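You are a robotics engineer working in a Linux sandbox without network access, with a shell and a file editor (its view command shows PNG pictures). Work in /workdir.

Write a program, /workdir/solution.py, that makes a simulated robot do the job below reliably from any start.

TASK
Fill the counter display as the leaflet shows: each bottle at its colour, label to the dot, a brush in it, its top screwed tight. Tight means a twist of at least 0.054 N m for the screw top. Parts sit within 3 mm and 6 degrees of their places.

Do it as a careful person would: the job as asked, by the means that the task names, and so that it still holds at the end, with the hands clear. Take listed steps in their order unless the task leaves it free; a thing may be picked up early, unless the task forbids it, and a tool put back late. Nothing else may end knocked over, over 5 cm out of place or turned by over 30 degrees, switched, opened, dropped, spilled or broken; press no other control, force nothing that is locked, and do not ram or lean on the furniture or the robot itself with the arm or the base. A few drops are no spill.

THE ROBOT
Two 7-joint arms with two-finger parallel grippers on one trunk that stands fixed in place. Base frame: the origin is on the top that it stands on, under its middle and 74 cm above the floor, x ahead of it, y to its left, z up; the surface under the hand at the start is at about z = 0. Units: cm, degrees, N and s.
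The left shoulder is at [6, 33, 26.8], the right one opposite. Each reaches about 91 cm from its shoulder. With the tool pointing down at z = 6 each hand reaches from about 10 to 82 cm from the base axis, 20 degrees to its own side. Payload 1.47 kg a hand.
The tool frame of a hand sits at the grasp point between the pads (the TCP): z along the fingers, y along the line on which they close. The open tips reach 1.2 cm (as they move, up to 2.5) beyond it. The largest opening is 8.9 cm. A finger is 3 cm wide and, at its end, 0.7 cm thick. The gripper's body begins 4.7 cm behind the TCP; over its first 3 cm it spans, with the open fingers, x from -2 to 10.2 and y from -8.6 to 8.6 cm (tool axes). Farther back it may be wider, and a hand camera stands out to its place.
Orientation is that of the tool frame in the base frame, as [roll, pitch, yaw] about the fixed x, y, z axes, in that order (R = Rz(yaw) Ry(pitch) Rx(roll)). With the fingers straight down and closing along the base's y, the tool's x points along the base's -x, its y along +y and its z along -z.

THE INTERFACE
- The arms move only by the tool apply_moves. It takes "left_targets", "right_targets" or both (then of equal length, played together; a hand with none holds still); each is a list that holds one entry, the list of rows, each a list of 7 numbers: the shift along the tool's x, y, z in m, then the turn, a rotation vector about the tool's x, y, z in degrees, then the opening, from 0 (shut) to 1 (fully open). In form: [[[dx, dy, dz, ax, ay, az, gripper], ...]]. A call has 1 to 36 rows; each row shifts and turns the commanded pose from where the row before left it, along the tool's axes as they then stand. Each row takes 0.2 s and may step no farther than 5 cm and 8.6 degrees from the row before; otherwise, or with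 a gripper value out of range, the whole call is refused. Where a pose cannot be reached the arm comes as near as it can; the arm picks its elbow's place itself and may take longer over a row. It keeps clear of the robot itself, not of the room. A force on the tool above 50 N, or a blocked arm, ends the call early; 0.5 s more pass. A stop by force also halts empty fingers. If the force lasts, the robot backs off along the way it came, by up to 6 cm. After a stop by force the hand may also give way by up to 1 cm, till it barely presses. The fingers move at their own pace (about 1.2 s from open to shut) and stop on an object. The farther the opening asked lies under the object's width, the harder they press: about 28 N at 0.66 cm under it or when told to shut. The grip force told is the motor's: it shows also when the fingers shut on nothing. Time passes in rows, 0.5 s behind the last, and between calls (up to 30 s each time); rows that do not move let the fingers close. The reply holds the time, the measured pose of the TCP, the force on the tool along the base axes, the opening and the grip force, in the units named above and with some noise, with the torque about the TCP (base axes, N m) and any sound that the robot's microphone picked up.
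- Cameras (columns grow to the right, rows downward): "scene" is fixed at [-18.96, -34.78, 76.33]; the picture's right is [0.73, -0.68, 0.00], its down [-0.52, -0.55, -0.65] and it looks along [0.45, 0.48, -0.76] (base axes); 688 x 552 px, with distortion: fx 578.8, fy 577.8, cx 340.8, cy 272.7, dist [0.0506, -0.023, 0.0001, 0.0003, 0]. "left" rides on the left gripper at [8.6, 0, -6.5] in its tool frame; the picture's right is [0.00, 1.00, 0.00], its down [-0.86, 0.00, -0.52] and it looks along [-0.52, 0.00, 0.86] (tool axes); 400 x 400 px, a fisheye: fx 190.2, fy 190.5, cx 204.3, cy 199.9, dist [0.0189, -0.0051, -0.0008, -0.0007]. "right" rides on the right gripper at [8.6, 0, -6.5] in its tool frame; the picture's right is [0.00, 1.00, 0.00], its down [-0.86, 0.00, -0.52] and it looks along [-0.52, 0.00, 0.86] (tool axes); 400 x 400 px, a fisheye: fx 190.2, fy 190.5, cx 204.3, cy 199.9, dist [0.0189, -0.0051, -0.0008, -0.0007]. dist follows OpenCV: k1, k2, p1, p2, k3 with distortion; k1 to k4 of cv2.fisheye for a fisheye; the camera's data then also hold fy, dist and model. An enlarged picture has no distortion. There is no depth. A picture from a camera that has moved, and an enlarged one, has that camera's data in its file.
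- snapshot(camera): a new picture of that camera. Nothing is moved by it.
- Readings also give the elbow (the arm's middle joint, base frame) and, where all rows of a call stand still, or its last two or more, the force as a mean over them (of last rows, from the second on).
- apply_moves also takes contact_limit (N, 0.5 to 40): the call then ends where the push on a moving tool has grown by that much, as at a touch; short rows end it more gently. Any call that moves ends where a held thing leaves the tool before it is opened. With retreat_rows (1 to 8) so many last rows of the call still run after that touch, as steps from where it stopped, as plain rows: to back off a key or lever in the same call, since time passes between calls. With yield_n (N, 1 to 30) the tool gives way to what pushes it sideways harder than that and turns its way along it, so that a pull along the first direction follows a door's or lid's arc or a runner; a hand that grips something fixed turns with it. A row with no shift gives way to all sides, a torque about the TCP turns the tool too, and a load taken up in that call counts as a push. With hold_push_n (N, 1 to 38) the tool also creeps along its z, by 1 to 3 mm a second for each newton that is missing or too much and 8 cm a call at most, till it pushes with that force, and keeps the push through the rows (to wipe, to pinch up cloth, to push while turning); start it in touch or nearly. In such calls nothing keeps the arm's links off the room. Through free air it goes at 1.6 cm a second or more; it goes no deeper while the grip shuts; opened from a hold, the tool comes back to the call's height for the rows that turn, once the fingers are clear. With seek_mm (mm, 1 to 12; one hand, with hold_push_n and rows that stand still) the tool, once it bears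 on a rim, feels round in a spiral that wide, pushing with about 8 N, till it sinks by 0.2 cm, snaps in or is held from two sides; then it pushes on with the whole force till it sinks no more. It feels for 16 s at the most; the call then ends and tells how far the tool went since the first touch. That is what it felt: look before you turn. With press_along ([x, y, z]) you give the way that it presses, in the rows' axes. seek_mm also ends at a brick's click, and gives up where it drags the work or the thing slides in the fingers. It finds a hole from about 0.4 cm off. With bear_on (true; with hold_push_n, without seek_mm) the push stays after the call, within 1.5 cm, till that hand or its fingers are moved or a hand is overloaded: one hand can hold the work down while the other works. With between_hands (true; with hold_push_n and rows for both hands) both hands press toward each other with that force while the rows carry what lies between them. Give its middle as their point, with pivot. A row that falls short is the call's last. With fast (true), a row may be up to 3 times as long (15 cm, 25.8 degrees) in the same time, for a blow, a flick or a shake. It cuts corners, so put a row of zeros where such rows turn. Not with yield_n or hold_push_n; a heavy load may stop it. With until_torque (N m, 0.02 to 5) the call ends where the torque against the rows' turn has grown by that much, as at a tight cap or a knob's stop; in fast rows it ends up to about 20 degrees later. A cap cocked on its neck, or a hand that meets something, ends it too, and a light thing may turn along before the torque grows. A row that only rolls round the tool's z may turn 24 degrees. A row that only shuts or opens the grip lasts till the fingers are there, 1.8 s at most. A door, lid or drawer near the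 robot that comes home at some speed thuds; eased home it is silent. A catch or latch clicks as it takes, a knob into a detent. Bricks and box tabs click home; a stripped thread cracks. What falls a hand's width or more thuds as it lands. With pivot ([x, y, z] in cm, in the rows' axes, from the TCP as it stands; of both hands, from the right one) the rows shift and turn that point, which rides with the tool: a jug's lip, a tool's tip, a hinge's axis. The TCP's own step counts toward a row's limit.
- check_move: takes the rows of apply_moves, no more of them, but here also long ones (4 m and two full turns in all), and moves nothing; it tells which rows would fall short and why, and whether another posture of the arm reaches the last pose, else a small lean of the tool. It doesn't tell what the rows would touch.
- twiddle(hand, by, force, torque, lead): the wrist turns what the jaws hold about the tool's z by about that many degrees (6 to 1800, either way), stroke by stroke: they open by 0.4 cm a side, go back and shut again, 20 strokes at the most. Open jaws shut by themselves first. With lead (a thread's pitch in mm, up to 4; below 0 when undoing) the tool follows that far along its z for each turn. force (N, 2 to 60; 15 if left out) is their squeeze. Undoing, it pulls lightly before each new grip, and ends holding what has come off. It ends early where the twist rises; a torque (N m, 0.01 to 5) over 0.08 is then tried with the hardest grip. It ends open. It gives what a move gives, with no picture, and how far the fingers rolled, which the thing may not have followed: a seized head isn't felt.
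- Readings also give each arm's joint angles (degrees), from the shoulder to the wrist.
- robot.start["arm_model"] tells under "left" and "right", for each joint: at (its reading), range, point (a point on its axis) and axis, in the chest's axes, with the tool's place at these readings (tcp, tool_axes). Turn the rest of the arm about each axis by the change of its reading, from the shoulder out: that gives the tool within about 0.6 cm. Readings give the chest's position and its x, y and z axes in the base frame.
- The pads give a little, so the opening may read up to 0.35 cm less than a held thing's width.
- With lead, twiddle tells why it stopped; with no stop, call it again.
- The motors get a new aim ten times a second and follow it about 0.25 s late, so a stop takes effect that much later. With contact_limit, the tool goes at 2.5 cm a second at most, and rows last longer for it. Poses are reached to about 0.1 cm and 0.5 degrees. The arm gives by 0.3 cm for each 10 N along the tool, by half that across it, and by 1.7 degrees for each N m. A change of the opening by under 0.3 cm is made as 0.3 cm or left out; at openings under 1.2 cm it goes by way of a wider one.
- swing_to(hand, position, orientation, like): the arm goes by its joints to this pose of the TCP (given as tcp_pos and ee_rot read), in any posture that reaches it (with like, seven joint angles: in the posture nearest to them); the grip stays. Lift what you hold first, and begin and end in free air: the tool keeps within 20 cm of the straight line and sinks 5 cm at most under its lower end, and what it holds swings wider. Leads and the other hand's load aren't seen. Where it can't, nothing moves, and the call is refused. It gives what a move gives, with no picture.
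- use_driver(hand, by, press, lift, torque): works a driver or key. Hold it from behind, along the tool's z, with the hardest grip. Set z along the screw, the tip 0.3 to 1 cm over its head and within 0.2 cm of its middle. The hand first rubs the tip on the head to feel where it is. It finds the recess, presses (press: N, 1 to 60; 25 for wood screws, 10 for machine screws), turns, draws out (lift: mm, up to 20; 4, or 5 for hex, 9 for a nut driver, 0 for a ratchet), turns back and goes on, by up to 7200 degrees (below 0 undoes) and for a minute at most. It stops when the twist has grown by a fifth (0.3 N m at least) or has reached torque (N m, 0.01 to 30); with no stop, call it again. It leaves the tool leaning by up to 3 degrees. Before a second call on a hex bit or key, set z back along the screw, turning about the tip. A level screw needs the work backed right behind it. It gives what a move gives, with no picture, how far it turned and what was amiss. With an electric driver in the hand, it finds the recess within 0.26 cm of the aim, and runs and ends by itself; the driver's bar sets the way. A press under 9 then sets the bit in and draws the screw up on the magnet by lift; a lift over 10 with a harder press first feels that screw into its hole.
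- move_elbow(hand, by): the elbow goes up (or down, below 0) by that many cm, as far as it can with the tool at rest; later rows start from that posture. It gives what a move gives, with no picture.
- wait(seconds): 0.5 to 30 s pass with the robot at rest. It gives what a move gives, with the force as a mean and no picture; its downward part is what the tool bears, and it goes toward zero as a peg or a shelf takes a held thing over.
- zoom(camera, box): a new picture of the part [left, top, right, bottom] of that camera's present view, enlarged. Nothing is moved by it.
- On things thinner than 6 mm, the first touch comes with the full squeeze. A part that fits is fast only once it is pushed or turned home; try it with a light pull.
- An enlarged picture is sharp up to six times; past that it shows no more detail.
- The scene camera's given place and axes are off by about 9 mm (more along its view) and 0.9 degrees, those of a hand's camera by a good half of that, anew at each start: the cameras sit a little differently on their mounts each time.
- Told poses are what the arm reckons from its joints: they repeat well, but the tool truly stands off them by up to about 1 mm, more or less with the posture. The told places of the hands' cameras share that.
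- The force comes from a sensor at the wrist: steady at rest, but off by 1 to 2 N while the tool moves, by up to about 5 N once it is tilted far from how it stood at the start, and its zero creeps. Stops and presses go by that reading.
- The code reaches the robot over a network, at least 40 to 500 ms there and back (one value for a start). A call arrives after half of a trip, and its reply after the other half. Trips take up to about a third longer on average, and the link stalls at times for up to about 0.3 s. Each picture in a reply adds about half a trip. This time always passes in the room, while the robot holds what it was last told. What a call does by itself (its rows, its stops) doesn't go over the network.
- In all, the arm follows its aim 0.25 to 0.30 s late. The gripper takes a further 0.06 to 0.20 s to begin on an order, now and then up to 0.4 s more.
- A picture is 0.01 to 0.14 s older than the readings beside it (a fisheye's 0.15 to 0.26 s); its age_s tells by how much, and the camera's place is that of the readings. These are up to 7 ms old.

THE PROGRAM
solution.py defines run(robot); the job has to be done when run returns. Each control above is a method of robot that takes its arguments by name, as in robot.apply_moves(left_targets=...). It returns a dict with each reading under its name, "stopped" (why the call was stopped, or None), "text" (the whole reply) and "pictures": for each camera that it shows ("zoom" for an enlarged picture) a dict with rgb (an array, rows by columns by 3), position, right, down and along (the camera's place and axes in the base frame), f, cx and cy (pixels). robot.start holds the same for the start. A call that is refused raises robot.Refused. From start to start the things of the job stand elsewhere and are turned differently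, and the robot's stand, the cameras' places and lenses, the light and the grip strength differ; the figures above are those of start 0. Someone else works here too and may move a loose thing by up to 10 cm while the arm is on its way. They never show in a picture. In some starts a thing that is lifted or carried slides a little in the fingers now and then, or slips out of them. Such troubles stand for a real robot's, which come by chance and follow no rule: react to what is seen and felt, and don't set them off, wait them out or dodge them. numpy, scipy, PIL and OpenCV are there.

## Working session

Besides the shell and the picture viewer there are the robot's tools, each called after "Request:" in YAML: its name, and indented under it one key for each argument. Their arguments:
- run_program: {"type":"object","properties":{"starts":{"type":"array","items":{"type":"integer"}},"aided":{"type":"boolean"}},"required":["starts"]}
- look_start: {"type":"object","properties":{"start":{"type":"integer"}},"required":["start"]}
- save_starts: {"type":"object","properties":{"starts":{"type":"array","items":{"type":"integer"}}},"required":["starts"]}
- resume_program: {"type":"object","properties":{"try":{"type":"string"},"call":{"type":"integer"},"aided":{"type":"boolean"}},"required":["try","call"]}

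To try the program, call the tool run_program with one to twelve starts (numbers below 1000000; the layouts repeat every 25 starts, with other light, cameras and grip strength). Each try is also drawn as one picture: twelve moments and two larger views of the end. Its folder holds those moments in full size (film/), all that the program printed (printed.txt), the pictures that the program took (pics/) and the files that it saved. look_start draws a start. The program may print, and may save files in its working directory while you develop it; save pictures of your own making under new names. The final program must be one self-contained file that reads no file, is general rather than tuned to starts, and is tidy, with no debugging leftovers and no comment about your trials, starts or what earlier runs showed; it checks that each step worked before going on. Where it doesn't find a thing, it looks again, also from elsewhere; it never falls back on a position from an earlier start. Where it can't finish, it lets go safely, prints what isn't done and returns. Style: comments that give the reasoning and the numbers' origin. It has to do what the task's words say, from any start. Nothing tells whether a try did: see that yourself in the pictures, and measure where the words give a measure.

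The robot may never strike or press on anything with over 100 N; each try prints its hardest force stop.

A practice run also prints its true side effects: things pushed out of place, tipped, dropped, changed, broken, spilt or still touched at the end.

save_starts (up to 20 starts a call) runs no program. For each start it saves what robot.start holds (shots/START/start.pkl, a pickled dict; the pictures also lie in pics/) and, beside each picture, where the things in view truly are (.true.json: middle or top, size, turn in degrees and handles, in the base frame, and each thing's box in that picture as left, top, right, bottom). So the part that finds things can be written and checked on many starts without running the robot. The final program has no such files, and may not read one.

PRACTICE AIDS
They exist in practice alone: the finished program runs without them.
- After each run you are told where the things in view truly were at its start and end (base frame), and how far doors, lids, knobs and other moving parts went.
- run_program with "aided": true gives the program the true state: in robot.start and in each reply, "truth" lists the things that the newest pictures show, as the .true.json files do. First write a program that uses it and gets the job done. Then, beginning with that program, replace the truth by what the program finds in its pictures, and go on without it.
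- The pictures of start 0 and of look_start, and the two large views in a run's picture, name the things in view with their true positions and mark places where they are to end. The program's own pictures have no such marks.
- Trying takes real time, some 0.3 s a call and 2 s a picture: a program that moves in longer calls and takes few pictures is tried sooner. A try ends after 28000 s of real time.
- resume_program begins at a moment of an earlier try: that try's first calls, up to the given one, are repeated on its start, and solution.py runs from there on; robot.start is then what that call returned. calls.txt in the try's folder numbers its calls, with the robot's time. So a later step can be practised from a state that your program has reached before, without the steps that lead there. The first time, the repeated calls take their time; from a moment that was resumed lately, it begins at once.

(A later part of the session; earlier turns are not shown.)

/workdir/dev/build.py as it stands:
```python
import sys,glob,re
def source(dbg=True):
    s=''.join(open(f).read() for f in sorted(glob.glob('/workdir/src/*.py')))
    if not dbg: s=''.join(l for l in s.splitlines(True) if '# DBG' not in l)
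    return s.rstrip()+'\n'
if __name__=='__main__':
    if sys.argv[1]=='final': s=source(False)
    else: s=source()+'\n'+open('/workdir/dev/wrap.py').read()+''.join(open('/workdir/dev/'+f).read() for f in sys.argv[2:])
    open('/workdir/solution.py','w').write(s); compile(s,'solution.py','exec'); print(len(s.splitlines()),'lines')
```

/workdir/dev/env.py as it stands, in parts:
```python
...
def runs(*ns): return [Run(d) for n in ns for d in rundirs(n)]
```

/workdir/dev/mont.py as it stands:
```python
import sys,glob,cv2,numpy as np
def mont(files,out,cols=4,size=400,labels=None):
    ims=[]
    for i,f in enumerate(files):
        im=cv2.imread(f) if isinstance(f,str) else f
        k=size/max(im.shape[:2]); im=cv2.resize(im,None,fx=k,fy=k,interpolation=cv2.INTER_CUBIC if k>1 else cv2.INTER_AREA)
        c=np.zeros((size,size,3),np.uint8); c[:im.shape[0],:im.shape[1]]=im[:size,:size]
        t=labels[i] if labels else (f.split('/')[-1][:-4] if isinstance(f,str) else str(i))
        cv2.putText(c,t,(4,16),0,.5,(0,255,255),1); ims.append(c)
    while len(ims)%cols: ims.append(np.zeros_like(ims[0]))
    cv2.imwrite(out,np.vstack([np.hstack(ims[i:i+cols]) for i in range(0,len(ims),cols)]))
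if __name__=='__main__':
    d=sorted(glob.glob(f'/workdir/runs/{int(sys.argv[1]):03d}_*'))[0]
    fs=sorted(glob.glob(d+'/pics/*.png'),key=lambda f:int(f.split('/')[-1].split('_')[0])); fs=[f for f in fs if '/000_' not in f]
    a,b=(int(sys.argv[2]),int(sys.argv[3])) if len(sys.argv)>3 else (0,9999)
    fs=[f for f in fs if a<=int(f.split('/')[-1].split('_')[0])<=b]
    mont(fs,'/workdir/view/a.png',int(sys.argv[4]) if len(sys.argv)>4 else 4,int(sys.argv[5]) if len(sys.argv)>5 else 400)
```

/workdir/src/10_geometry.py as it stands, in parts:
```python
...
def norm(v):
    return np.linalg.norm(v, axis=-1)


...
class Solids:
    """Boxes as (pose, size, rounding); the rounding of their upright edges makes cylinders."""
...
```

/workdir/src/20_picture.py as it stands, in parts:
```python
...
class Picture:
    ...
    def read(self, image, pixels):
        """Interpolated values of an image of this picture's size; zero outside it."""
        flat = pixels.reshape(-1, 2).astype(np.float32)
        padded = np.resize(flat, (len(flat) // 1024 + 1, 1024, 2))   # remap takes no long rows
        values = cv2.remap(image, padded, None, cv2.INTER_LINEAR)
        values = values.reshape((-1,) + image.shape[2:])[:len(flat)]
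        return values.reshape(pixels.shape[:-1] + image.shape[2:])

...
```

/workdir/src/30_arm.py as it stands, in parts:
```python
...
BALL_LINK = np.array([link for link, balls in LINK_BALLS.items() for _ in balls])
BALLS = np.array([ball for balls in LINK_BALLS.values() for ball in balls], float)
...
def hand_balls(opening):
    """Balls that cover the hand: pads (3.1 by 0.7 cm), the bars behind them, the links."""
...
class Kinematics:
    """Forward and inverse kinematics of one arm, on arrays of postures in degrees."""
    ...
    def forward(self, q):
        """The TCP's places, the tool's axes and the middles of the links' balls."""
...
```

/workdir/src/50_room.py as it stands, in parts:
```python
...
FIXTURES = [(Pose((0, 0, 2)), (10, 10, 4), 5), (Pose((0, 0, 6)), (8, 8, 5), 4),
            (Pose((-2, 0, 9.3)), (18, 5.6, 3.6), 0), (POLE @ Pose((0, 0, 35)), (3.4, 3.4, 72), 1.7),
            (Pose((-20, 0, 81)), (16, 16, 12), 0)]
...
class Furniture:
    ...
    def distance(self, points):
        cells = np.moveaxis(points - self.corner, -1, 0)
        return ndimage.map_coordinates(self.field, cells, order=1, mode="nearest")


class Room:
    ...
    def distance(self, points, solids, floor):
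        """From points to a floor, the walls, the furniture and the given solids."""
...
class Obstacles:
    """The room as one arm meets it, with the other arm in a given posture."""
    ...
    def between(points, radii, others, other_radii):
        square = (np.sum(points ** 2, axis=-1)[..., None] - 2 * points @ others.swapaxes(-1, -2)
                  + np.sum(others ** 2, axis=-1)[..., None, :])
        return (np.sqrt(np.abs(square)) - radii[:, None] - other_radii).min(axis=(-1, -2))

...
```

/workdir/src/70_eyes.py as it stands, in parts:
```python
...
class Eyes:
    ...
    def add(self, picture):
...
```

Request:
run_program:
  starts: [5,13,20,21,24,3,9,17]
  aided: true

```text
start 5: the program ran to its end; ended at 326 s after 268 calls; force stops 0; side effects: none; picture: runs/019_start5/film.png
truly, at the start (base frame, cm): counter display middle [16.5, 16.2, 1.1], turned 19.0 degrees; bottle brush insert middle [16.4, -7.6, 3.4], turned -96.0 degrees; square bottle middle [-5.0, -9.9, 2.5], turned 55.0 degrees; bottle brush insert middle [16.0, -11.1, 3.4], turned -96.0 degrees; square bottle middle [21.1, 48.4, 2.5], turned 55.0 degrees; bottle brush insert middle [15.7, -14.6, 3.4], turned -96.0 degrees; bottle brush insert middle [20.4, -8.0, 3.4], turned -96.0 degrees; square bottle middle [27.0, 56.4, 2.5], turned -173.0 degrees; bottle brush insert middle [20.0, -11.5, 3.4], turned -96.0 degrees; square bottle middle [16.2, -28.7, 2.5], turned -150.0 degrees; bottle brush insert middle [19.6, -15.0, 3.4], turned -96.0 degrees; header card middle [30.5, -11.5, 6.1], turned -71.0 degrees; screw top middle [18.1, 39.5, 1.7], turned -109.0 degrees; screw top middle [24.9, 32.4, 1.0], turned 74.0 degrees; screw top middle [26.2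, 48.6, 1.0], turned -65.0 degrees; screw top middle [17.2, 31.0, 1.0], turned 46.0 degrees
truly, at the end (base frame, cm): counter display middle [16.5, 16.2, 1.1], turned 19.0 degrees; square bottle middle [4.3, 49.5, 2.5], turned 76.0 degrees; bottle brush insert middle [16.4, -7.6, 3.4], turned -96.0 degrees; square bottle middle [-5.0, -9.9, 2.5], turned 55.0 degrees; bottle brush insert middle [16.0, -11.1, 3.4], turned -96.0 degrees; square bottle middle [21.1, 48.4, 2.5], turned 55.0 degrees; bottle brush insert middle [15.7, -14.6, 3.4], turned -96.0 degrees; bottle brush insert middle [20.4, -8.0, 3.4], turned -96.0 degrees; square bottle middle [27.0, 56.4, 2.5], turned -173.0 degrees; bottle brush insert middle [20.0, -11.5, 3.4], turned -96.0 degrees; square bottle middle [16.2, -28.7, 2.5], turned -150.0 degrees; bottle brush insert middle [19.6, -15.0, 3.4], turned -96.0 degrees; header card middle [30.5, -11.5, 6.1], turned -71.0 degrees; screw top middle [18.1, 39.5, 1.7], turned -109.0 degrees; screw top middle [-1.9, 40.6, 1.0], turned 9.0 degrees; screw top middle [24.9, 32.4, 1.0], turned 74.0 degrees

start 13: the program ran to its end; ended at 365 s after 277 calls; force stops 0; side effects: none; picture: runs/019_start13/film.png
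truly, at the start (base frame, cm): counter display middle [23.2, -0.6, 1.1], turned -85.0 degrees; square bottle middle [12.9, 40.9, 2.5], turned 80.0 degrees; bottle brush insert middle [22.5, -21.0, 3.4], turned -99.0 degrees; square bottle middle [9.7, -12.7, 2.5], turned 169.0 degrees; bottle brush insert middle [22.0, -24.5, 3.4], turned -99.0 degrees; square bottle middle [14.5, 27.6, 2.5], turned -159.0 degrees; bottle brush insert middle [21.4, -27.9, 3.4], turned -99.0 degrees; square bottle middle [21.1, 33.4, 2.5], turned -99.0 degrees; bottle brush insert middle [26.5, -21.6, 3.4], turned -99.0 degrees; square bottle middle [15.7, 34.8, 2.5], turned 4.0 degrees; bottle brush insert middle [25.9, -25.1, 3.4], turned -99.0 degrees; square bottle middle [25.1, -36.4, 2.5], turned -23.0 degrees; bottle brush insert middle [25.4, -28.6, 3.4], turned -99.0 degrees; header card middle [35.6, -29.7, 6.1], turned -88.0 degrees; screw top middle [12.5, 10.0, 1.0], turned 140.0 degrees; screw top middle [12.5, 21.7, 1.7], turned -62.0 degrees
truly, at the end (base frame, cm): counter display middle [23.2, -0.6, 1.1], turned -85.0 degrees; square bottle middle [12.9, 40.9, 2.5], turned 80.0 degrees; bottle brush insert middle [22.5, -21.0, 3.4], turned -99.0 degrees; square bottle middle [9.7, -12.7, 2.5], turned 169.0 degrees; bottle brush insert middle [22.0, -24.5, 3.4], turned -99.0 degrees; square bottle middle [14.5, 27.6, 2.5], turned -159.0 degrees; bottle brush insert middle [21.4, -27.9, 3.4], turned -99.0 degrees; square bottle middle [21.1, 33.4, 2.5], turned -99.0 degrees; bottle brush insert middle [26.5, -21.6, 3.4], turned -99.0 degrees; square bottle middle [15.7, 34.8, 2.5], turned 4.0 degrees; bottle brush insert middle [25.9, -25.1, 3.4], turned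 -99.0 degrees; square bottle middle [25.1, -36.4, 2.5], turned -23.0 degrees; bottle brush insert middle [25.4, -28.6, 3.4], turned -99.0 degrees; header card middle [35.6, -29.7, 6.1], turned -88.0 degrees; screw top middle [12.5, 10.0, 1.0], turned 140.0 degrees; screw top middle [12.5, 21.7, 1.7], turned -62.0 degrees

start 20: the program ran to its end; ended at 347 s after 289 calls; force stops 0; side effects: none; picture: runs/019_start20/film.png
truly, at the start (base frame, cm): counter display middle [26.4, 4.0, 1.1], turned -179.0 degrees; square bottle middle [12.7, 49.6, 2.5], turned -68.0 degrees; bottle brush insert middle [18.9, -6.0, 3.4], turned -85.0 degrees; square bottle middle [0.5, -19.1, 2.5], turned -59.0 degrees; bottle brush insert middle [19.2, -9.5, 3.4], turned -85.0 degrees; square bottle middle [16.9, 32.3, 2.5], turned -97.0 degrees; bottle brush insert middle [19.5, -13.0, 3.4], turned -85.0 degrees; square bottle middle [12.3, 41.7, 2.5], turned -100.0 degrees; bottle brush insert middle [22.9, -5.7, 3.4], turned -85.0 degrees; square bottle middle [28.2, 49.0, 2.5], turned 95.0 degrees; bottle brush insert middle [23.2, -9.1, 3.4], turned -85.0 degrees; square bottle middle [10.6, -24.9, 2.5], turned -103.0 degrees; bottle brush insert middle [23.5, -12.6, 3.4], turned -85.0 degrees; header card middle [39.0, -12.2, 6.1], turned -85.0 degrees; screw top middle [8.9, 15.0, 1.0], turned -37.0 degrees; screw top middle [-0.4, 24.6, 1.0], turned 89.0 degrees
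truly, at the end (base frame, cm): counter display middle [26.4, 4.0, 1.1], turned -179.0 degrees; square bottle middle [12.7, 49.6, 2.5], turned -68.0 degrees; bottle brush insert middle [18.9, -6.0, 3.4], turned -85.0 degrees; square bottle middle [0.5, -19.1, 2.5], turned -59.0 degrees; bottle brush insert middle [19.2, -9.5, 3.4], turned -85.0 degrees; square bottle middle [16.9, 32.3, 2.5], turned -97.0 degrees; bottle brush insert middle [19.5, -13.0, 3.4], turned -85.0 degrees; square bottle middle [12.3, 41.7, 2.5], turned -100.0 degrees; bottle brush insert middle [22.9, -5.7, 3.4], turned -85.0 degrees; square bottle middle [28.2, 49.0, 2.5], turned 95.0 degrees; bottle brush insert middle [23.2, -9.1, 3.4], turned -85.0 degrees; square bottle middle [10.6, -24.9, 2.5], turned -103.0 degrees; bottle brush insert middle [23.5, -12.6, 3.4], turned -85.0 degrees; header card middle [39.0, -12.2, 6.1], turned -85.0 degrees; screw top middle [8.9, 15.0, 1.0], turned -37.0 degrees; screw top middle [-0.4, 24.6, 1.0], turned 89.0 degrees

start 21: the program ran to its end; ended at 399 s after 273 calls; force stops 0; side effects: none; picture: runs/019_start21/film.png
truly, at the start (base frame, cm): counter display middle [23.5, 20.0, 1.1], turned -90.0 degrees; square bottle middle [13.8, 57.0, 2.5], turned -101.0 degrees; bottle brush insert middle [10.0, 0.8, 3.4], turned -99.0 degrees; square bottle middle [17.5, -16.8, 2.5], turned -148.0 degrees; bottle brush insert middle [9.4, -2.7, 3.4], turned -99.0 degrees; square bottle middle [19.2, 56.3, 2.5], turned -82.0 degrees; bottle brush insert middle [8.9, -6.2, 3.4], turned -99.0 degrees; square bottle middle [18.0, 50.1, 2.5], turned 24.0 degrees; bottle brush insert middle [13.9, 0.2, 3.4], turned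 -99.0 degrees; square bottle middle [34.0, 61.6, 2.5], turned -10.0 degrees; bottle brush insert middle [13.4, -3.3, 3.4], turned -99.0 degrees; square bottle middle [32.1, -13.1, 2.5], turned -68.0 degrees; bottle brush insert middle [12.9, -6.8, 3.4], turned -99.0 degrees; header card middle [41.4, 4.6, 6.1], turned -105.0 degrees; screw top middle [8.0, 23.3, 1.0], turned -79.0 degrees; screw top middle [3.3, 41.2, 1.0], turned -87.0 degrees
truly, at the end (base frame, cm): counter display middle [23.5, 20.0, 1.1], turned -90.0 degrees; square bottle middle [13.8, 57.0, 2.5], turned -101.0 degrees; bottle brush insert middle [10.0, 0.8, 3.4], turned -99.0 degrees; square bottle middle [17.5, -16.8, 2.5], turned -148.0 degrees; bottle brush insert middle [9.4, -2.7, 3.4], turned -99.0 degrees; square bottle middle [19.2, 56.3, 2.5], turned -82.0 degrees; bottle brush insert middle [8.9, -6.2, 3.4], turned -99.0 degrees; square bottle middle [18.0, 50.1, 2.5], turned 24.0 degrees; bottle brush insert middle [13.9, 0.2, 3.4], turned -99.0 degrees; square bottle middle [34.0, 61.6, 2.5], turned -10.0 degrees; bottle brush insert middle [13.4, -3.3, 3.4], turned -99.0 degrees; square bottle middle [32.1, -13.1, 2.5], turned -68.0 degrees; bottle brush insert middle [12.9, -6.8, 3.4], turned -99.0 degrees; header card middle [41.4, 4.6, 6.1], turned -105.0 degrees; screw top middle [8.0, 23.3, 1.0], turned -79.0 degrees; screw top middle [38.0, 31.0, 1.0], turned -133.0 degrees

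start 24: the program ran to its end; ended at 383 s after 298 calls; force stops 0; side effects: none; picture: runs/019_start24/film.png
truly, at the start (base frame, cm): counter display middle [22.7, -20.7, 1.1], turned -85.0 degrees; square bottle middle [12.8, 20.7, 2.5], turned 151.0 degrees; bottle brush insert middle [22.8, -44.8, 3.4], turned -105.0 degrees; square bottle middle [21.8, -62.1, 2.5], turned -115.0 degrees; bottle brush insert middle [21.9, -48.2, 3.4], turned -105.0 degrees; square bottle middle [41.2, 6.5, 2.5], turned 156.0 degrees; bottle brush insert middle [20.9, -51.6, 3.4], turned -105.0 degrees; square bottle middle [2.7, 9.9, 2.5], turned -109.0 degrees; bottle brush insert middle [26.6, -45.9, 3.4], turned -105.0 degrees; square bottle middle [31.8, 23.8, 2.5], turned 96.0 degrees; bottle brush insert middle [25.7, -49.3, 3.4], turned -105.0 degrees; square bottle middle [28.4, -63.8, 2.5], turned -4.0 degrees; bottle brush insert middle [24.8, -52.6, 3.4], turned -105.0 degrees; header card middle [38.4, -42.0, 6.1], turned -90.0 degrees; screw top middle [3.9, -8.2, 1.0], turned -37.0 degrees; screw top middle [8.8, -0.9, 1.7], turned -70.0 degrees
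truly, at the end (base frame, cm): counter display middle [22.7, -20.7, 1.1], turned -85.0 degrees; square bottle middle [12.8, 20.7, 2.5], turned 151.0 degrees; bottle brush insert middle [22.8, -44.8, 3.4], turned -105.0 degrees; square bottle middle [21.8, -62.1, 2.5], turned -115.0 degrees; bottle brush insert middle [21.9, -48.2, 3.4], turned -105.0 degrees; square bottle middle [41.2, 6.5, 2.5], turned 156.0 degrees; bottle brush insert middle [20.9, -51.6, 3.4], turned -105.0 degrees; square bottle middle [2.7, 9.9, 2.5], turned -109.0 degrees; bottle brush insert middle [26.6, -45.9, 3.4], turned -105.0 degrees; square bottle middle [31.8, 23.8, 2.5], turned 96.0 degrees; bottle brush insert middle [25.7, -49.3, 3.4], turned -105.0 degrees; square bottle middle [28.4, -63.8, 2.5], turned -4.0 degrees; bottle brush insert middle [24.8, -52.6, 3.4], turned -105.0 degrees; header card middle [38.4, -42.0, 6.1], turned -90.0 degrees; screw top middle [3.9, -8.2, 1.0], turned -37.0 degrees; screw top middle [8.8, -0.9, 1.7], turned -70.0 degrees

start 3: the program ran to its end; ended at 483 s after 302 calls; force stops 0; side effects: none; picture: runs/019_start3/film.png
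truly, at the start (base frame, cm): counter display middle [23.5, -21.4, 1.1], turned 91.0 degrees; square bottle middle [6.8, 11.8, 2.5], turned -62.0 degrees; bottle brush insert middle [20.5, -41.5, 3.4], turned -90.0 degrees; square bottle middle [10.8, -45.5, 2.5], turned 82.0 degrees; bottle brush insert middle [20.5, -45.0, 3.4], turned -90.0 degrees; square bottle middle [38.3, -1.0, 2.5], turned 34.0 degrees; bottle brush insert middle [20.5, -48.5, 3.4], turned -90.0 degrees; square bottle middle [13.7, 15.0, 2.5], turned 54.0 degrees; bottle brush insert middle [24.5, -41.5, 3.4], turned -90.0 degrees; square bottle middle [27.5, 20.1, 2.5], turned 130.0 degrees; bottle brush insert middle [24.5, -45.0, 3.4], turned -90.0 degrees; square bottle middle [19.4, -62.5, 2.5], turned 165.0 degrees; bottle brush insert middle [24.5, -48.5, 3.4], turned -90.0 degrees; header card middle [36.0, -43.9, 6.1], turned -83.0 degrees; screw top middle [30.9, 4.0, 1.0], turned -94.0 degrees; screw top middle [10.5, -1.7, 1.7], turned -117.0 degrees
truly, at the end (base frame, cm): counter display middle [23.5, -21.4, 1.1], turned 91.0 degrees; square bottle middle [6.8, 11.8, 2.5], turned -62.0 degrees; bottle brush insert middle [20.5, -41.5, 3.4], turned -90.0 degrees; square bottle middle [10.8, -45.5, 2.5], turned 82.0 degrees; bottle brush insert middle [20.5, -45.0, 3.4], turned -90.0 degrees; square bottle middle [38.3, -1.0, 2.5], turned 34.0 degrees; bottle brush insert middle [20.5, -48.5, 3.4], turned -90.0 degrees; square bottle middle [13.7, 15.0, 2.5], turned 54.0 degrees; bottle brush insert middle [24.5, -41.5, 3.4], turned -90.0 degrees; square bottle middle [27.5, 20.1, 2.5], turned 130.0 degrees; bottle brush insert middle [24.5, -45.0, 3.4], turned -90.0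 degrees; square bottle middle [19.4, -62.5, 2.5], turned 165.0 degrees; bottle brush insert middle [24.5, -48.5, 3.4], turned -90.0 degrees; header card middle [36.0, -43.9, 6.1], turned -83.0 degrees; screw top middle [30.9, 4.0, 1.0], turned -94.0 degrees; screw top middle [10.5, -1.7, 1.7], turned -117.0 degrees

start 9: the program ran to its end; ended at 444 s after 283 calls; force stops 0; side effects: none; picture: runs/019_start9/film.png
truly, at the start (base frame, cm): counter display middle [26.6, 13.7, 1.1], turned -175.0 degrees; square bottle middle [9.0, 47.4, 2.5], turned -142.0 degrees; bottle brush insert middle [17.9, -3.4, 3.4], turned -98.0 degrees; square bottle middle [8.8, -16.9, 2.5], turned 126.0 degrees; bottle brush insert middle [17.4, -6.9, 3.4], turned -98.0 degrees; square bottle middle [26.7, 54.5, 2.5], turned 155.0 degrees; bottle brush insert middle [16.9, -10.4, 3.4], turned -98.0 degrees; square bottle middle [16.1, 43.0, 2.5], turned -147.0 degrees; bottle brush insert middle [21.9, -4.0, 3.4], turned -98.0 degrees; square bottle middle [37.5, 58.7, 2.5], turned -118.0 degrees; bottle brush insert middle [21.4, -7.5, 3.4], turned -98.0 degrees; square bottle middle [28.9, -23.4, 2.5], turned -4.0 degrees; bottle brush insert middle [20.9, -10.9, 3.4], turned -98.0 degrees; header card middle [37.7, -7.7, 6.1], turned -109.0 degrees; screw top middle [2.5, 21.8, 1.0], turned -158.0 degrees; screw top middle [34.9, 40.0, 1.0], turned -151.0 degrees
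truly, at the end (base frame, cm): counter display middle [26.6, 13.7, 1.1], turned -175.0 degrees; square bottle middle [9.0, 47.4, 2.5], turned -142.0 degrees; bottle brush insert middle [17.9, -3.4, 3.4], turned -98.0 degrees; square bottle middle [8.8, -16.9, 2.5], turned 126.0 degrees; bottle brush insert middle [17.4, -6.9, 3.4], turned -98.0 degrees; square bottle middle [26.7, 54.5, 2.5], turned 155.0 degrees; bottle brush insert middle [16.9, -10.4, 3.4], turned -98.0 degrees; square bottle middle [16.1, 43.0, 2.5], turned -147.0 degrees; bottle brush insert middle [21.9, -4.0, 3.4], turned -98.0 degrees; square bottle middle [37.5, 58.7, 2.5], turned -118.0 degrees; bottle brush insert middle [21.4, -7.5, 3.4], turned -98.0 degrees; square bottle middle [28.9, -23.4, 2.5], turned -4.0 degrees; bottle brush insert middle [20.9, -10.9, 3.4], turned -98.0 degrees; header card middle [37.7, -7.7, 6.1], turned -109.0 degrees; screw top middle [2.5, 21.8, 1.0], turned -158.0 degrees; screw top middle [34.9, 40.0, 1.0], turned -151.0 degrees

start 17: the program ran to its end; ended at 376 s after 271 calls; force stops 0; side effects: none; picture: runs/019_start17/film.png
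truly, at the start (base frame, cm): counter display middle [25.8, 10.9, 1.1], turned -1.0 degrees; square bottle middle [25.1, 42.1, 2.5], turned 56.0 degrees; bottle brush insert middle [16.3, -15.1, 3.4], turned -70.0 degrees; square bottle middle [4.7, -18.5, 2.5], turned -2.0 degrees; bottle brush insert middle [17.5, -18.4, 3.4], turned -70.0 degrees; square bottle middle [31.3, 27.9, 2.5], turned -105.0 degrees; bottle brush insert middle [18.7, -21.7, 3.4], turned -70.0 degrees; square bottle middle [18.6, 36.1, 2.5], turned -21.0 degrees; bottle brush insert middle [20.0, -13.7, 3.4], turned -70.0 degrees; square bottle middle [45.4, 37.9, 2.5], turned 16.0 degrees; bottle brush insert middle [21.2, -17.0, 3.4], turned -70.0 degrees; square bottle middle [42.3, -26.9, 2.5], turned 19.0 degrees; bottle brush insert middle [22.4, -20.3, 3.4], turned -70.0 degrees; header card middle [37.5, -11.1, 6.1], turned -101.0 degrees; screw top middle [4.9, 21.5, 1.0], turned 95.0 degrees; screw top middle [15.7, 20.5, 1.0], turned 77.0 degrees
truly, at the end (base frame, cm): counter display middle [25.8, 10.9, 1.1], turned -1.0 degrees; square bottle middle [25.1, 42.1, 2.5], turned 56.0 degrees; bottle brush insert middle [16.3, -15.1, 3.4], turned -70.0 degrees; square bottle middle [4.7, -18.5, 2.5], turned -2.0 degrees; bottle brush insert middle [17.5, -18.4, 3.4], turned -70.0 degrees; square bottle middle [31.3, 27.9, 2.5], turned -105.0 degrees; bottle brush insert middle [18.7, -21.7, 3.4], turned -70.0 degrees; square bottle middle [18.6, 36.1, 2.5], turned -21.0 degrees; bottle brush insert middle [20.0, -13.7, 3.4], turned -70.0 degrees; square bottle middle [45.4, 37.9, 2.5], turned 16.0 degrees; bottle brush insert middle [21.2, -17.0, 3.4], turned -70.0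 degrees; square bottle middle [42.3, -26.9, 2.5], turned 19.0 degrees; bottle brush insert middle [22.4, -20.3, 3.4], turned -70.0 degrees; header card middle [37.5, -11.1, 6.1], turned -101.0 degrees; screw top middle [4.9, 21.5, 1.0], turned 95.0 degrees; screw top middle [15.7, 20.5, 1.0], turned 77.0 degrees
```

```bash
cd /workdir; for d in runs/019_*; do echo $d; grep -v -e ' spot ' -e 'True$' -e block $d/trace.txt | cut -c1-170 | sed 's/np.float64//g' | grep -v '^[0-9]* \[' | head -9; done; cat > dev/t12.py <<'E'
from env import *
R=runs(19); ims=[]; lab=[]
for r in R[:2]:
    z=[i for i,e in enumerate(r.log) if e['tag']=='view']
    for i in z: ims.append(r.files[i]); lab.append(f'{r.n}:{i}')
mont(ims[:88],'/workdir/view/a.png',11,180,lab)
E
cd dev; python3 t12.py
```

```text
runs/019_start13
44 mount left [ 8.34 -0.06 -5.24] [-0.34 -0.22 -0.47] [20.   -0.91  0.  ] -84.94 40 0.01
100 mount right [ 8.9  -0.34 -7.57] [-0.2   0.62  0.01] [20.01 -0.94  0.  ] -84.96 42 0.01
150 view failed there is no free way for the left arm
155 REFUSED swing_to swing_to was refused: it found no way there; nothing moved [-170.78  -45.98    5.11  120.19 -108.23  107.79   50.47] [-159.4, -38.9, 2.0, 98.2, -75.3
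155 view failed swing_to was refused: it found no way there; nothing moved
168 view failed there is no free way for the left arm
212 REFUSED swing_to swing_to was refused: it found no way there; nothing moved [102.32 -42.97 -14.39 168.6  148.39 -39.91  52.34] [62.8, -48.6, 23.8, 162.4, 97.3, -6.2, 
212 view failed swing_to was refused: it found no way there; nothing moved
298 REFUSED swing_to swing_to was refused: it found no way there; nothing moved [ 30.28 -25.     0.    55.     0.    35.     0.  ] [58.3, -25.0, 0.4, 54.9, 2.2, 35.2, -0.
runs/019_start17
45 mount left [ 8.43 -0.03 -6.54] [ 0.46  0.03 -0.1 ] [25.81  7.7   0.  ] -0.77 42 0.01
101 mount right [ 8.71  0.25 -6.04] [-0.2  -0.16  0.16] [25.81  7.68  0.  ] -0.95 35 0.02
129 REFUSED swing_to swing_to was refused: it found no way there; nothing moved [  6.52 -83.82   6.73 174.87  16.62  87.7  -83.18] [-14.2, -58.4, 38.0, 146.0, 5.9, 87.2, 
129 view failed swing_to was refused: it found no way there; nothing moved
312 REFUSED swing_to swing_to was refused: it found no way there; nothing moved [ 10.85 -25.     0.    55.     0.    35.     0.  ] [31.2, -24.8, 0.2, 54.6, 1.2, 35.4, -0.
312 view failed swing_to was refused: it found no way there; nothing moved
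312 REFUSED swing_to swing_to was refused: it found no way there; nothing moved [ 10.85 -25.     0.    55.     0.    35.     0.  ] [31.2, -24.8, 0.2, 54.6, 1.2, 35.4, -0.
312 view failed swing_to was refused: it found no way there; nothing moved
312 REFUSED swing_to swing_to was refused: it found no way there; nothing moved [ 10.85 -25.     0.    55.     0.    35.     0.  ] [31.2, -24.8, 0.2, 54.6, 1.2, 35.4, -0.
runs/019_start20
42 mount left [ 8.43  0.03 -6.66] [-0.46 -0.44  0.36] [26.37  7.29  0.  ] -178.82 34 0.03
105 mount right [ 8.55  0.25 -6.78] [ 0.35 -0.23 -0.03] [26.31  7.23  0.  ] -178.83 40 0.02
184 REFUSED swing_to swing_to was refused: it found no way there; nothing moved [ 109.71    6.12   -8.26  130.94  -24.96   30.19 -118.11] [92.8, 0.7, -1.2, 135.0, 8.4, 35
184 view failed swing_to was refused: it found no way there; nothing moved
184 REFUSED swing_to swing_to was refused: it found no way there; nothing moved [ 56.51   4.42  44.99 131.74 -33.07  43.39 -84.75] [92.8, 0.7, -1.2, 135.0, 8.4, 35.8, -34
184 view failed swing_to was refused: it found no way there; nothing moved
195 REFUSED swing_to swing_to was refused: it found no way there; nothing moved [ 96.57  36.81   5.56  78.88  -9.59  83.67 -15.74] [98.7, 21.8, 7.7, 96.1, -23.7, 69.8, -4
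195 view failed swing_to was refused: it found no way there; nothing moved
256 REFUSED swing_to swing_to was refused: it found no way there; nothing moved [ 71.32 -25.     0.05  55.     0.15  35.     0.05] [126.7, -25.0, 0.1, 55.0, 0.3, 35.0, 0.
runs/019_start21
48 mount left [ 8.79  0.23 -6.59] [-0.1  -0.17  0.09] [20.3  20.01  0.  ] -90.08 41 0.02
109 mount right [ 8.34  0.02 -6.57] [-0.2  -0.55  0.02] [20.31 20.04  0.  ] -90.12 42 0.01
339 REFUSED swing_to swing_to was refused: it found no way there; nothing moved [-150.23  -77.83  -20.42  171.47    0.     87.18   85.57] [-95.3, -42.6, -4.8, 159.4, -8.9
339 view failed swing_to was refused: it found no way there; nothing moved
399 END real 193.29 cpu 13.47
runs/019_start24
49 mount left [ 8.15 -0.02 -6.26] [-0.44  0.59 -0.06] [ 19.49 -20.91   0.  ] -85.45 37 0.01
103 mount right [ 9.04  0.78 -7.3 ] [-0.12  0.12 -0.56] [ 19.5  -20.92   0.  ] -85.47 42 0.02
326 REFUSED swing_to swing_to was refused: it found no way there; nothing moved [ 17.37  25.55  90.17 135.01 -60.36  46.75 -91.56] [24.3, 18.3, 63.0, 121.1, -7.2, 68.4, 3
326 view failed swing_to was refused: it found no way there; nothing moved
333 view failed there is no free way for the left arm
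333 view failed there is no free way for the left arm
341 REFUSED swing_to swing_to was refused: it found no way there; nothing moved [113.59  17.66  -8.21 112.08   0.    60.12 165.55] [102.5, 2.1, -1.7, 117.2, 11.5, 59.1, 1
341 view failed swing_to was refused: it found no way there; nothing moved
341 no view [ 2.52 10.27  1.7 ]
runs/019_start3
57 mount left [ 8.51  0.23 -6.54] [0.33 0.01 0.09] [ 26.66 -21.34   0.  ] 90.69 40 0.02
124 mount right [ 8.63 -0.07 -6.51] [-0.04  0.01 -0.58] [ 26.7  -21.33   0.  ] 90.79 41 0.02
146 REFUSED swing_to swing_to was refused: it found no way there; nothing moved [-56.85 -87.5   -8.44 177.04   0.    85.04 -57.62] [49.5, -82.5, 0.0, 155.2, 6.6, 99.7, -3
146 view failed swing_to was refused: it found no way there; nothing moved
482 END real 212.98 cpu 14.0
runs/019_start5
39 mount left [ 8.71 -0.52 -6.36] [-0.18 -1.14  0.03] [17.61 13.11  0.  ] 19.2 41 0.01
95 mount right [ 8.39 -0.1  -6.33] [-0.35 -0.06 -0.01] [17.61 13.03  0.  ] 19.29 40 0.03
143 view failed there is no free way for the right arm
143 view failed there is no free way for the right arm
143 view failed there is no free way for the right arm
169 view failed there is no free way for the right arm
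187 REFUSED swing_to swing_to was refused: it found no way there; nothing moved [ 43.5   24.51  76.92 113.01 -41.95  77.68  76.73] [35.9, 45.6, 76.0, 107.5, -29.2, 76.0, 
187 view failed swing_to was refused: it found no way there; nothing moved
187 REFUSED swing_to swing_to was refused: it found no way there; nothing moved [ 43.5   24.51  76.92 113.01 -41.95  77.68  76.73] [35.9, 45.6, 76.0, 107.5, -29.2, 76.0, 
runs/019_start9
58 mount left [ 8.72  0.32 -6.36] [-0.31 -0.13 -0.25] [26.33 16.81  0.  ] -175.51 39 0.01
130 mount right [ 8.5  -0.24 -5.66] [ 0.54 -0.11 -0.43] [26.34 16.85  0.  ] -175.49 36 0.02
235 REFUSED swing_to swing_to was refused: it found no way there; nothing moved [   6.22  -36.57   -4.3   172.78   18.61   78.99 -155.89] [9.8, -32.6, 7.6, 154.6, 6.4, 96
235 view failed swing_to was refused: it found no way there; nothing moved
286 REFUSED swing_to swing_to was refused: it found no way there; nothing moved [ 14.34 -25.     0.    55.     0.    35.     0.  ] [107.6, -25.3, -0.1, 55.6, 0.0, 34.5, -
286 view failed swing_to was refused: it found no way there; nothing moved
286 REFUSED swing_to swing_to was refused: it found no way there; nothing moved [ 14.34 -25.     0.    55.     0.    35.     0.  ] [107.6, -25.3, -0.1, 55.6, 0.0, 34.5, -
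286 view failed swing_to was refused: it found no way there; nothing moved
286 REFUSED swing_to swing_to was refused: it found no way there; nothing moved [ 14.34 -25.     0.    55.     0.    35.     0.  ] [107.6, -25.3, -0.1, 55.6, 0.0, 34.5, -
```

View /workdir/view/a.png

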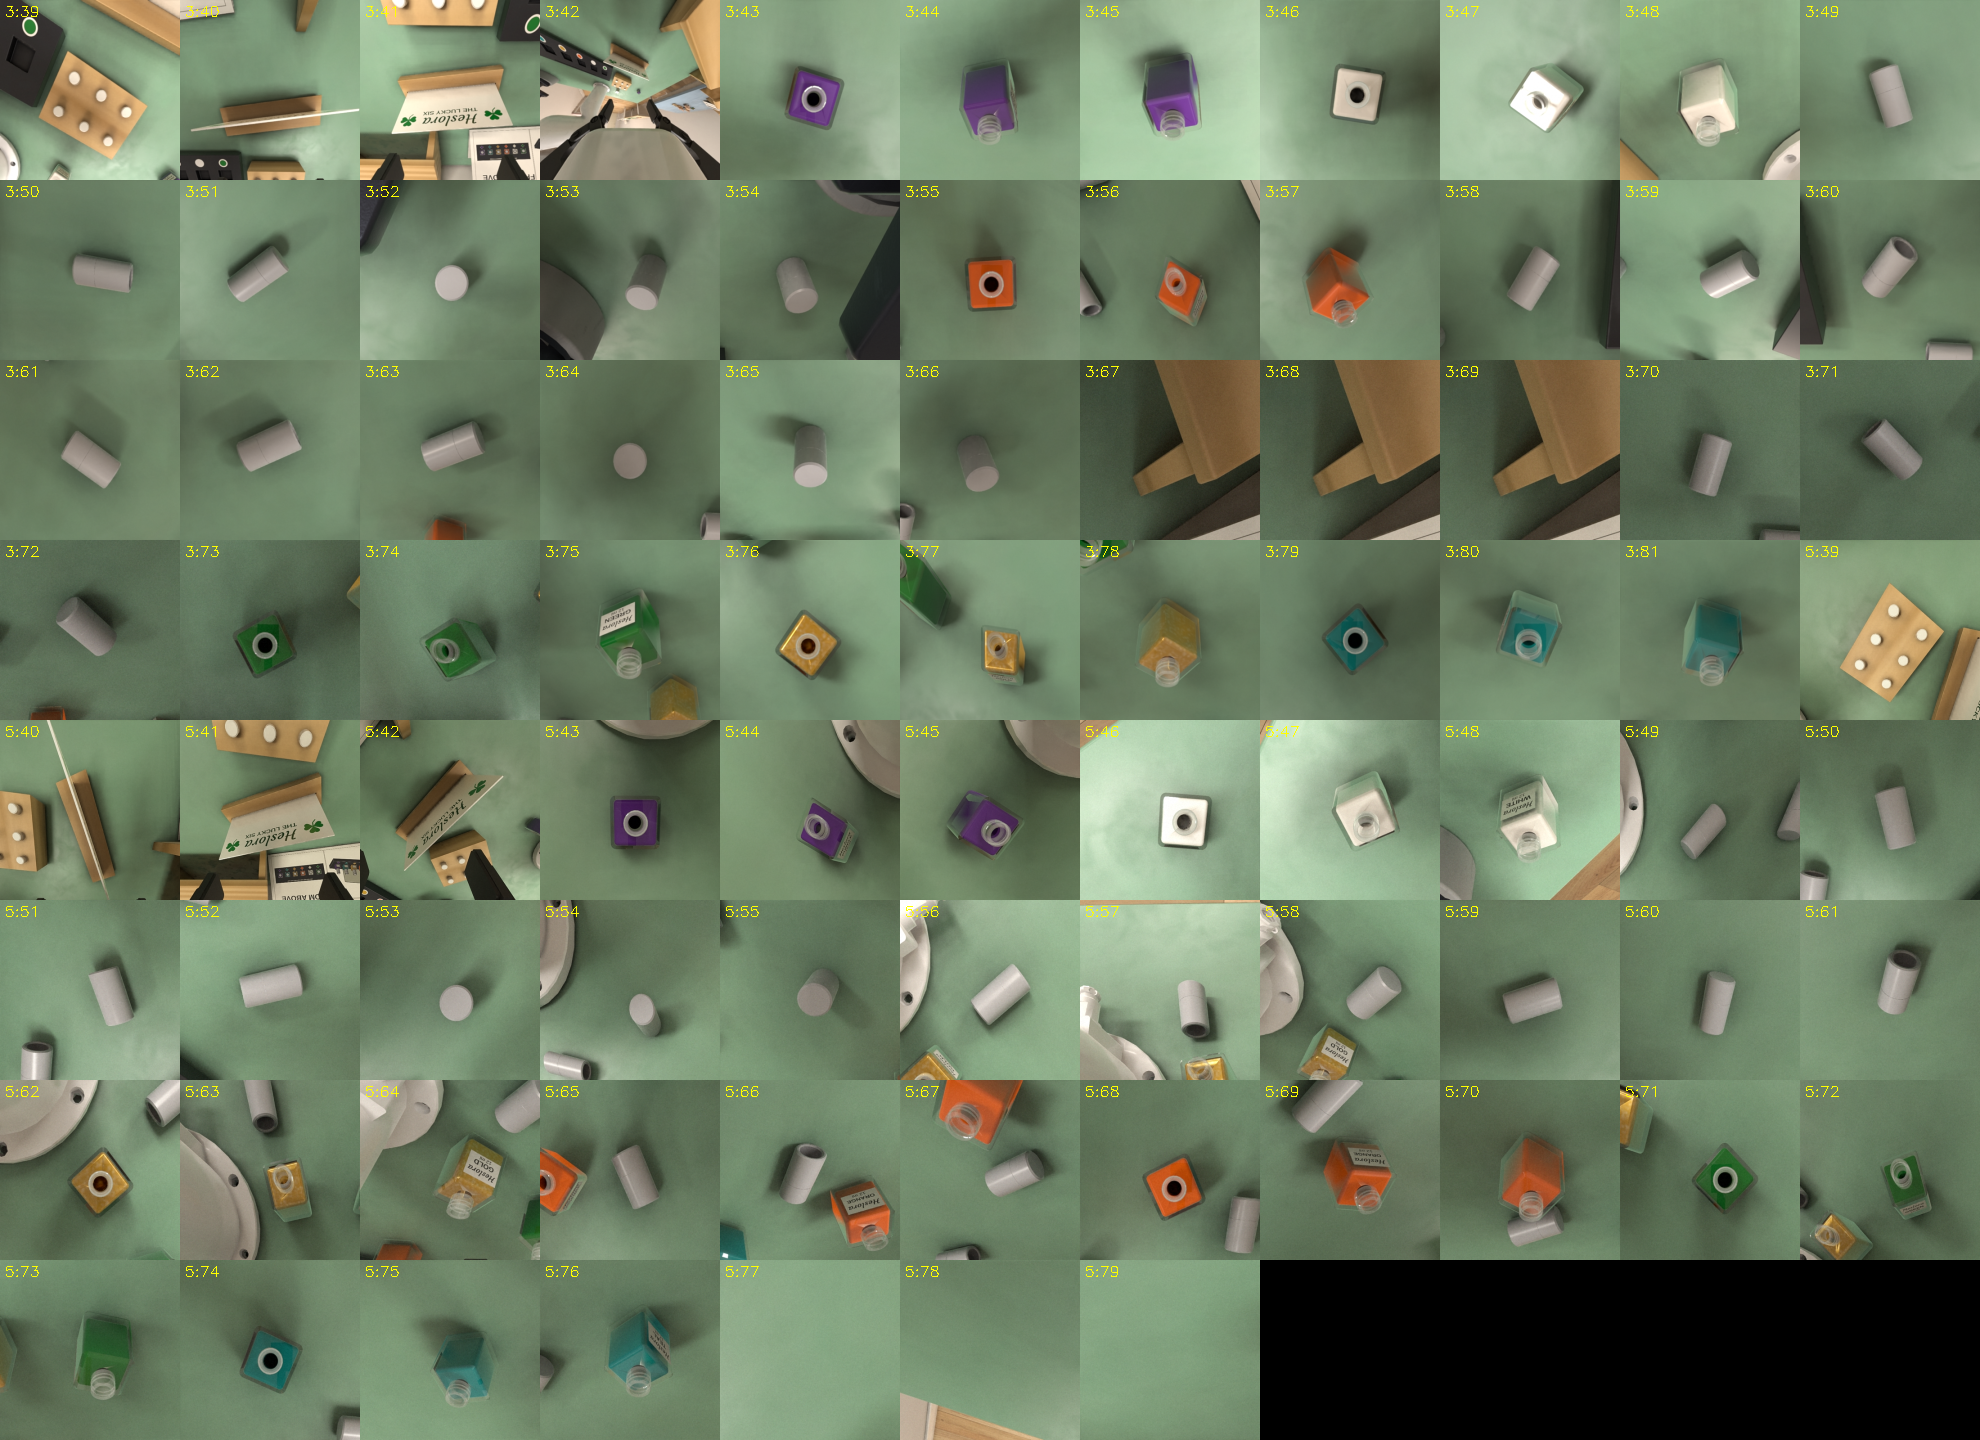

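```bash
cd /workdir; cat > dev/t13.py <<'E'
from env import *
import re
seen=set()
for r in runs(19):
    K={s:Kinematics(r.start,s) for s in('left','right')}
    calls=open(r.d+'/calls.txt').read()
    for l in open(r.d+'/trace.txt'):
        if 'REFUSED' not in l: continue
        g,a,o=[np.array([float(x) for x in re.split('[ ,]+',m.strip())]) for m in re.findall(r'\[([^\]]*)\]',l)]
        key=(r.n,tuple(g.round()))
        if key in seen: continue
        seen.add(key); t=int(l.split()[0])
        e=min(r.log,key=lambda e:abs(e['t']-t)+1000*(e['t']>t+1))
        # which hand: the one whose last posture is like o is the other
        best=None
        for side in K:
            other='left' if side=='right' else 'right'
            q=np.linspace(a,g,9); tcp,R,L=K[side].forward(q); t2,R2,L2=K[other].forward(o[None])
            hb=hand_balls(8.88); H=tcp[:,None]+hb[:,:3]@R.swapaxes(1,2); H2=t2[0]+hb[:,:3]@R2[0].T
            A=np.concatenate([L,H],1); rad=np.r_[BALLS[:,3],hb[:,3]]
            oth=Obstacles.between(A,rad,np.vstack([L2[0],H2]),rad).min()
            m=np.r_[BALL_LINK>=3,np.ones(len(hb),bool)]
            fix=(Obstacles.fixtures.distance(A[:,m])-rad[m]); own=min(Obstacles.between(H,hb[:,3],L[:,BALL_LINK<=4],BALLS[BALL_LINK<=4,3]).min(),Obstacles.between(L[:,BALL_LINK==6],BALLS[BALL_LINK==6,3],L[:,BALL_LINK<=3],BALLS[BALL_LINK<=3,3]).min())
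            d=min(norm(e['q' if e['side']==other else 'oq']-o),999)
            if best is None or d<best[0]: best=(d,side,oth,fix.min(),own,tcp[0],tcp[-1])
        print(r.n,t,best[1][0],a.round().astype(int),g.round().astype(int),o.round().astype(int),'oth %.1f fix %.1f own %.1f'%best[2:5],best[6].round())
E
cd dev; python3 t13.py | sed 's/  */ /g'; grep -c swing_to ../runs/019*/calls.txt; sed -n 100,103p ../runs/019_start13/calls.txt | cut -c1-400
```

```text
3 146 r [ 50 -82 0 155 7 100 -39] [-57 -88 -8 177 0 85 -58] [ 8 -25 0 55 0 35 0] oth 23.9 fix 0.5 own 2.9 [ 15. -45. 18.]
5 187 l [ 36 46 76 108 -29 76 63] [ 44 25 77 113 -42 78 77] [114 -25 1 54 4 36 -2] oth 4.9 fix 2.0 own 24.6 [ -5. -13. 19.]
5 196 l [ 34 -27 12 143 16 98 104] [ 38 -61 18 175 13 75 161] [114 -25 1 54 4 36 -2] oth 33.5 fix 4.6 own 1.7 [15. 21. 13.]
5 227 l [-145 -50 -10 155 -5 97 64] [-156 -67 -16 176 0 84 49] [114 -25 1 54 4 36 -2] oth 40.7 fix 2.3 own 2.1 [-4. 40. 14.]
5 252 l [-42 -52 1 173 -6 67 142] [-146 -77 -21 171 0 85 90] [114 -25 1 54 4 36 -2] oth 29.6 fix 5.4 own 1.9 [-6. 43. 19.]
9 235 r [ 10 -33 8 155 6 96 -133] [ 6 -37 -4 173 19 79 -156] [ 37 -25 0 55 2 35 -1] oth 41.5 fix 1.7 own 1.7 [ 14. -25. 11.]
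9 286 l [108 -25 0 56 0 34 0] [ 14 -25 0 55 0 35 0] [108 24 -5 100 -20 62 -66] oth -2.9 fix 18.3 own 26.9 [ 27. 28. 106.]
9 286 l [108 -25 0 56 0 34 0] [ 22 -25 0 55 0 35 0] [108 24 -5 100 -20 62 -66] oth -2.8 fix 18.3 own 26.9 [ 26. 25. 106.]
9 344 l [-94 -71 -13 162 8 91 112] [-99 -90 -13 176 6 86 111] [ 88 -25 0 54 2 36 -1] oth 26.9 fix 1.9 own 2.3 [ 8. 49. 19.]
9 358 l [-11 -19 -10 141 -19 72 -42] [-76 -88 -1 178 14 76 132] [ 88 -25 0 54 2 36 -1] oth 28.1 fix 0.6 own 4.0 [16. 49. 19.]
13 155 r [-159 -39 2 98 -75 86 34] [-171 -46 5 120 -108 108 50] [ 56 -25 0 55 2 35 -1] oth 39.8 fix 4.1 own 20.5 [ -9. -15. 77.]
13 212 r [ 63 -49 24 162 97 -6 65] [102 -43 -14 169 148 -40 52] [ 56 -25 0 55 2 35 -1] oth 25.7 fix 0.9 own 0.0 [ 15. -16. 13.]
13 298 l [ 58 -25 0 55 2 35 -1] [ 30 -25 0 55 0 35 0] [ 95 20 -2 108 -18 65 -48] oth -1.8 fix 25.4 own 26.9 [ 25. 22. 106.]
13 338 r [ 63 56 7 39 -9 84 -111] [ 68 57 12 50 0 76 -105] [ 1 -25 0 56 0 34 0] oth 2.4 fix 3.7 own 24.1 [22. 34. 11.]
13 341 l [ 1 -25 0 56 0 34 0] [-73 -25 0 55 0 35 0] [ 78 30 -1 98 10 46 -50] oth -2.0 fix 18.3 own 26.9 [ 12. 54. 106.]
13 360 l [-56 -60 16 149 -17 101 140] [-164 -71 -20 176 0 81 71] [ 74 -26 1 56 4 34 -2] oth 33.4 fix 3.5 own 2.5 [-7. 39. 15.]
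17 129 r [-14 -58 38 146 6 87 -65] [ 7 -84 7 175 17 88 -83] [ 56 -25 0 55 2 35 -1] oth 42.7 fix 5.7 own 1.2 [ 19. -25. 18.]
17 312 l [ 31 -25 0 55 1 35 0] [ 11 -25 0 55 0 35 0] [ 90 22 -4 102 -18 66 -55] oth -0.7 fix 25.0 own 26.9 [ 28. 29. 106.]
20 184 l [ 93 1 -1 135 8 36 -35] [ 110 6 -8 131 -25 30 -118] [112 -25 0 55 3 35 -1] oth 7.0 fix 1.0 own 26.7 [ -1. -17. 14.]
20 184 l [ 93 1 -1 135 8 36 -35] [ 57 4 45 132 -33 43 -85] [112 -25 0 55 3 35 -1] oth 7.8 fix 1.9 own 22.8 [ 2. -13. 14.]
20 195 l [ 99 22 8 96 -24 70 -4] [ 97 37 6 79 -10 84 -16] [112 -25 0 55 3 35 -1] oth 1.1 fix 1.7 own 24.7 [ -1. -22. 14.]
20 256 l [127 -25 0 55 0 35 0] [ 71 -25 0 55 0 35 0] [ 92 32 17 91 -30 68 -59] oth -0.9 fix 17.2 own 26.9 [ 13. 12. 106.]
20 256 l [127 -25 0 55 0 35 0] [ 64 -25 0 55 0 35 0] [ 92 32 17 91 -30 68 -59] oth -1.5 fix 17.2 own 26.9 [ 16. 13. 106.]
20 256 l [127 -25 0 55 0 35 0] [ 52 -25 0 55 0 35 0] [ 92 32 17 91 -30 68 -59] oth -2.6 fix 17.2 own 26.9 [ 20. 16. 106.]
20 305 l [-126 -58 24 169 9 82 140] [-103 -88 -25 174 -5 88 105] [ 88 -25 0 55 2 35 -1] oth 26.5 fix 3.2 own 0.9 [ 4. 47. 19.]
21 339 l [-95 -43 -5 159 -9 82 123] [-150 -78 -20 171 0 87 86] [ 53 -25 0 55 2 35 -1] oth 33.2 fix 5.0 own 1.3 [-6. 42. 19.]
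24 326 r [ 24 18 63 121 -7 68 32] [ 17 26 90 135 -60 47 -92] [ 96 -25 1 55 3 35 -1] oth 7.2 fix -0.1 own 18.5 [-2. 13. 13.]
24 341 r [102 2 -2 117 12 59 155] [114 18 -8 112 0 60 166] [ 96 -25 1 55 3 35 -1] oth 9.2 fix 1.4 own 26.8 [-7. 14. 12.]
24 350 r [ 83 19 -3 102 13 61 73] [ 95 22 -9 109 -9 50 92] [ 60 -25 0 55 1 35 0] oth 0.9 fix 1.3 own 26.2 [12. 21. 12.]
24 380 l [ 60 -25 0 55 1 35 0] [50 -4 12 64 9 53 13] [ 99 15 -6 114 -17 63 -48] oth 2.2 fix 22.6 own 26.9 [ 28. -17. 78.]
../runs/019_start13/calls.txt:115
../runs/019_start17/calls.txt:118
../runs/019_start20/calls.txt:123
../runs/019_start21/calls.txt:123
../runs/019_start24/calls.txt:141
../runs/019_start3/calls.txt:151
../runs/019_start5/calls.txt:110
../runs/019_start9/calls.txt:119
100 124.5 s apply_moves
101 124.7 s zoom
102 126.3 s swing_to
103 129.8 s swing_to
```

```bash
cd /workdir; cat > dev/t14.py <<'E'
from env import *
rows=[]
for r in runs(18,19):
    K={s:Kinematics(r.start,s) for s in('left','right')}
    for e in r.log[2:]:
        side=e['side']; other='left' if side=='right' else 'right'; o=e['oq']
        tcp,R,L=K[side].forward(e['q'][None]); t2,R2,L2=K[other].forward(o[None])
        hb=hand_balls(8.88); H=tcp[:,None]+hb[:,:3]@R.swapaxes(1,2); H2=t2[0]+hb[:,:3]@R2[0].T
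        A=np.concatenate([L,H],1); rad=np.r_[BALLS[:,3],hb[:,3]]
        oth=Obstacles.between(A,rad,np.vstack([L2[0],H2]),rad).min()
        m=np.r_[BALL_LINK>=3,np.ones(len(hb),bool)]
        fix=[(Solids(F).distance(A[:,m])-rad[m]).min() for F in (FIXTURES[:3],FIXTURES[3:5],FIXTURES[5:])]; own=min(Obstacles.between(H,hb[:,3],L[:,BALL_LINK<=4],BALLS[BALL_LINK<=4,3]).min(),Obstacles.between(L[:,BALL_LINK==6],BALLS[BALL_LINK==6,3],L[:,BALL_LINK<=3],BALLS[BALL_LINK<=3,3]).min())
        rows.append([oth,*fix,own,-e['q'][3]])
rows=np.unique(np.round(rows,1),axis=0); print(len(rows)); print(np.sort(rows,0)[:24].T)
E
cd dev; python3 t14.py
```

```text
625
[[   1.6    1.9    2.1    2.2    2.4    2.4    2.5    2.6    2.6    2.7    2.7    2.8    2.9    3.     3.1    3.2    3.3    3.3    3.3    3.4    3.6    3.7    4.2    4.2]
 [   1.5    1.8    1.8    2.1    2.2    2.2    3.1    3.4    3.9    4.     4.1    4.3    4.4    4.5    4.6    4.6    4.6    4.7    4.9    5.     5.     5.     5.2    5.5]
 [   0.4    0.8    1.3    1.6    2.     2.1    2.2    2.4    2.5    2.5    2.7    3.1    3.1    3.1    3.2    3.6    3.6    3.9    4.     4.4    4.5    4.6    5.     5.2]
 [   2.3    2.8    2.9    3.     3.1    3.4    3.5    3.5    3.6    4.     4.     4.3    4.3    4.3    4.7    4.8    4.9    4.9    5.     5.     5.1    5.1    5.2    5.3]
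 [   1.3    1.5    2.1    2.1    2.2    2.3    2.3    2.4    2.4    2.4    2.5    2.5    2.7    2.8    2.8    2.9    2.9    3.     3.1    3.1    3.2    3.2    3.2    3.3]
 [-178.1 -178.  -177.9 -177.9 -177.8 -177.7 -177.7 -177.5 -177.4 -177.3 -177.2 -177.1 -176.8 -176.7 -176.6 -176.4 -176.3 -176.2 -176.1 -176.1 -176.  -175.9 -175.8 -175.7]]
```

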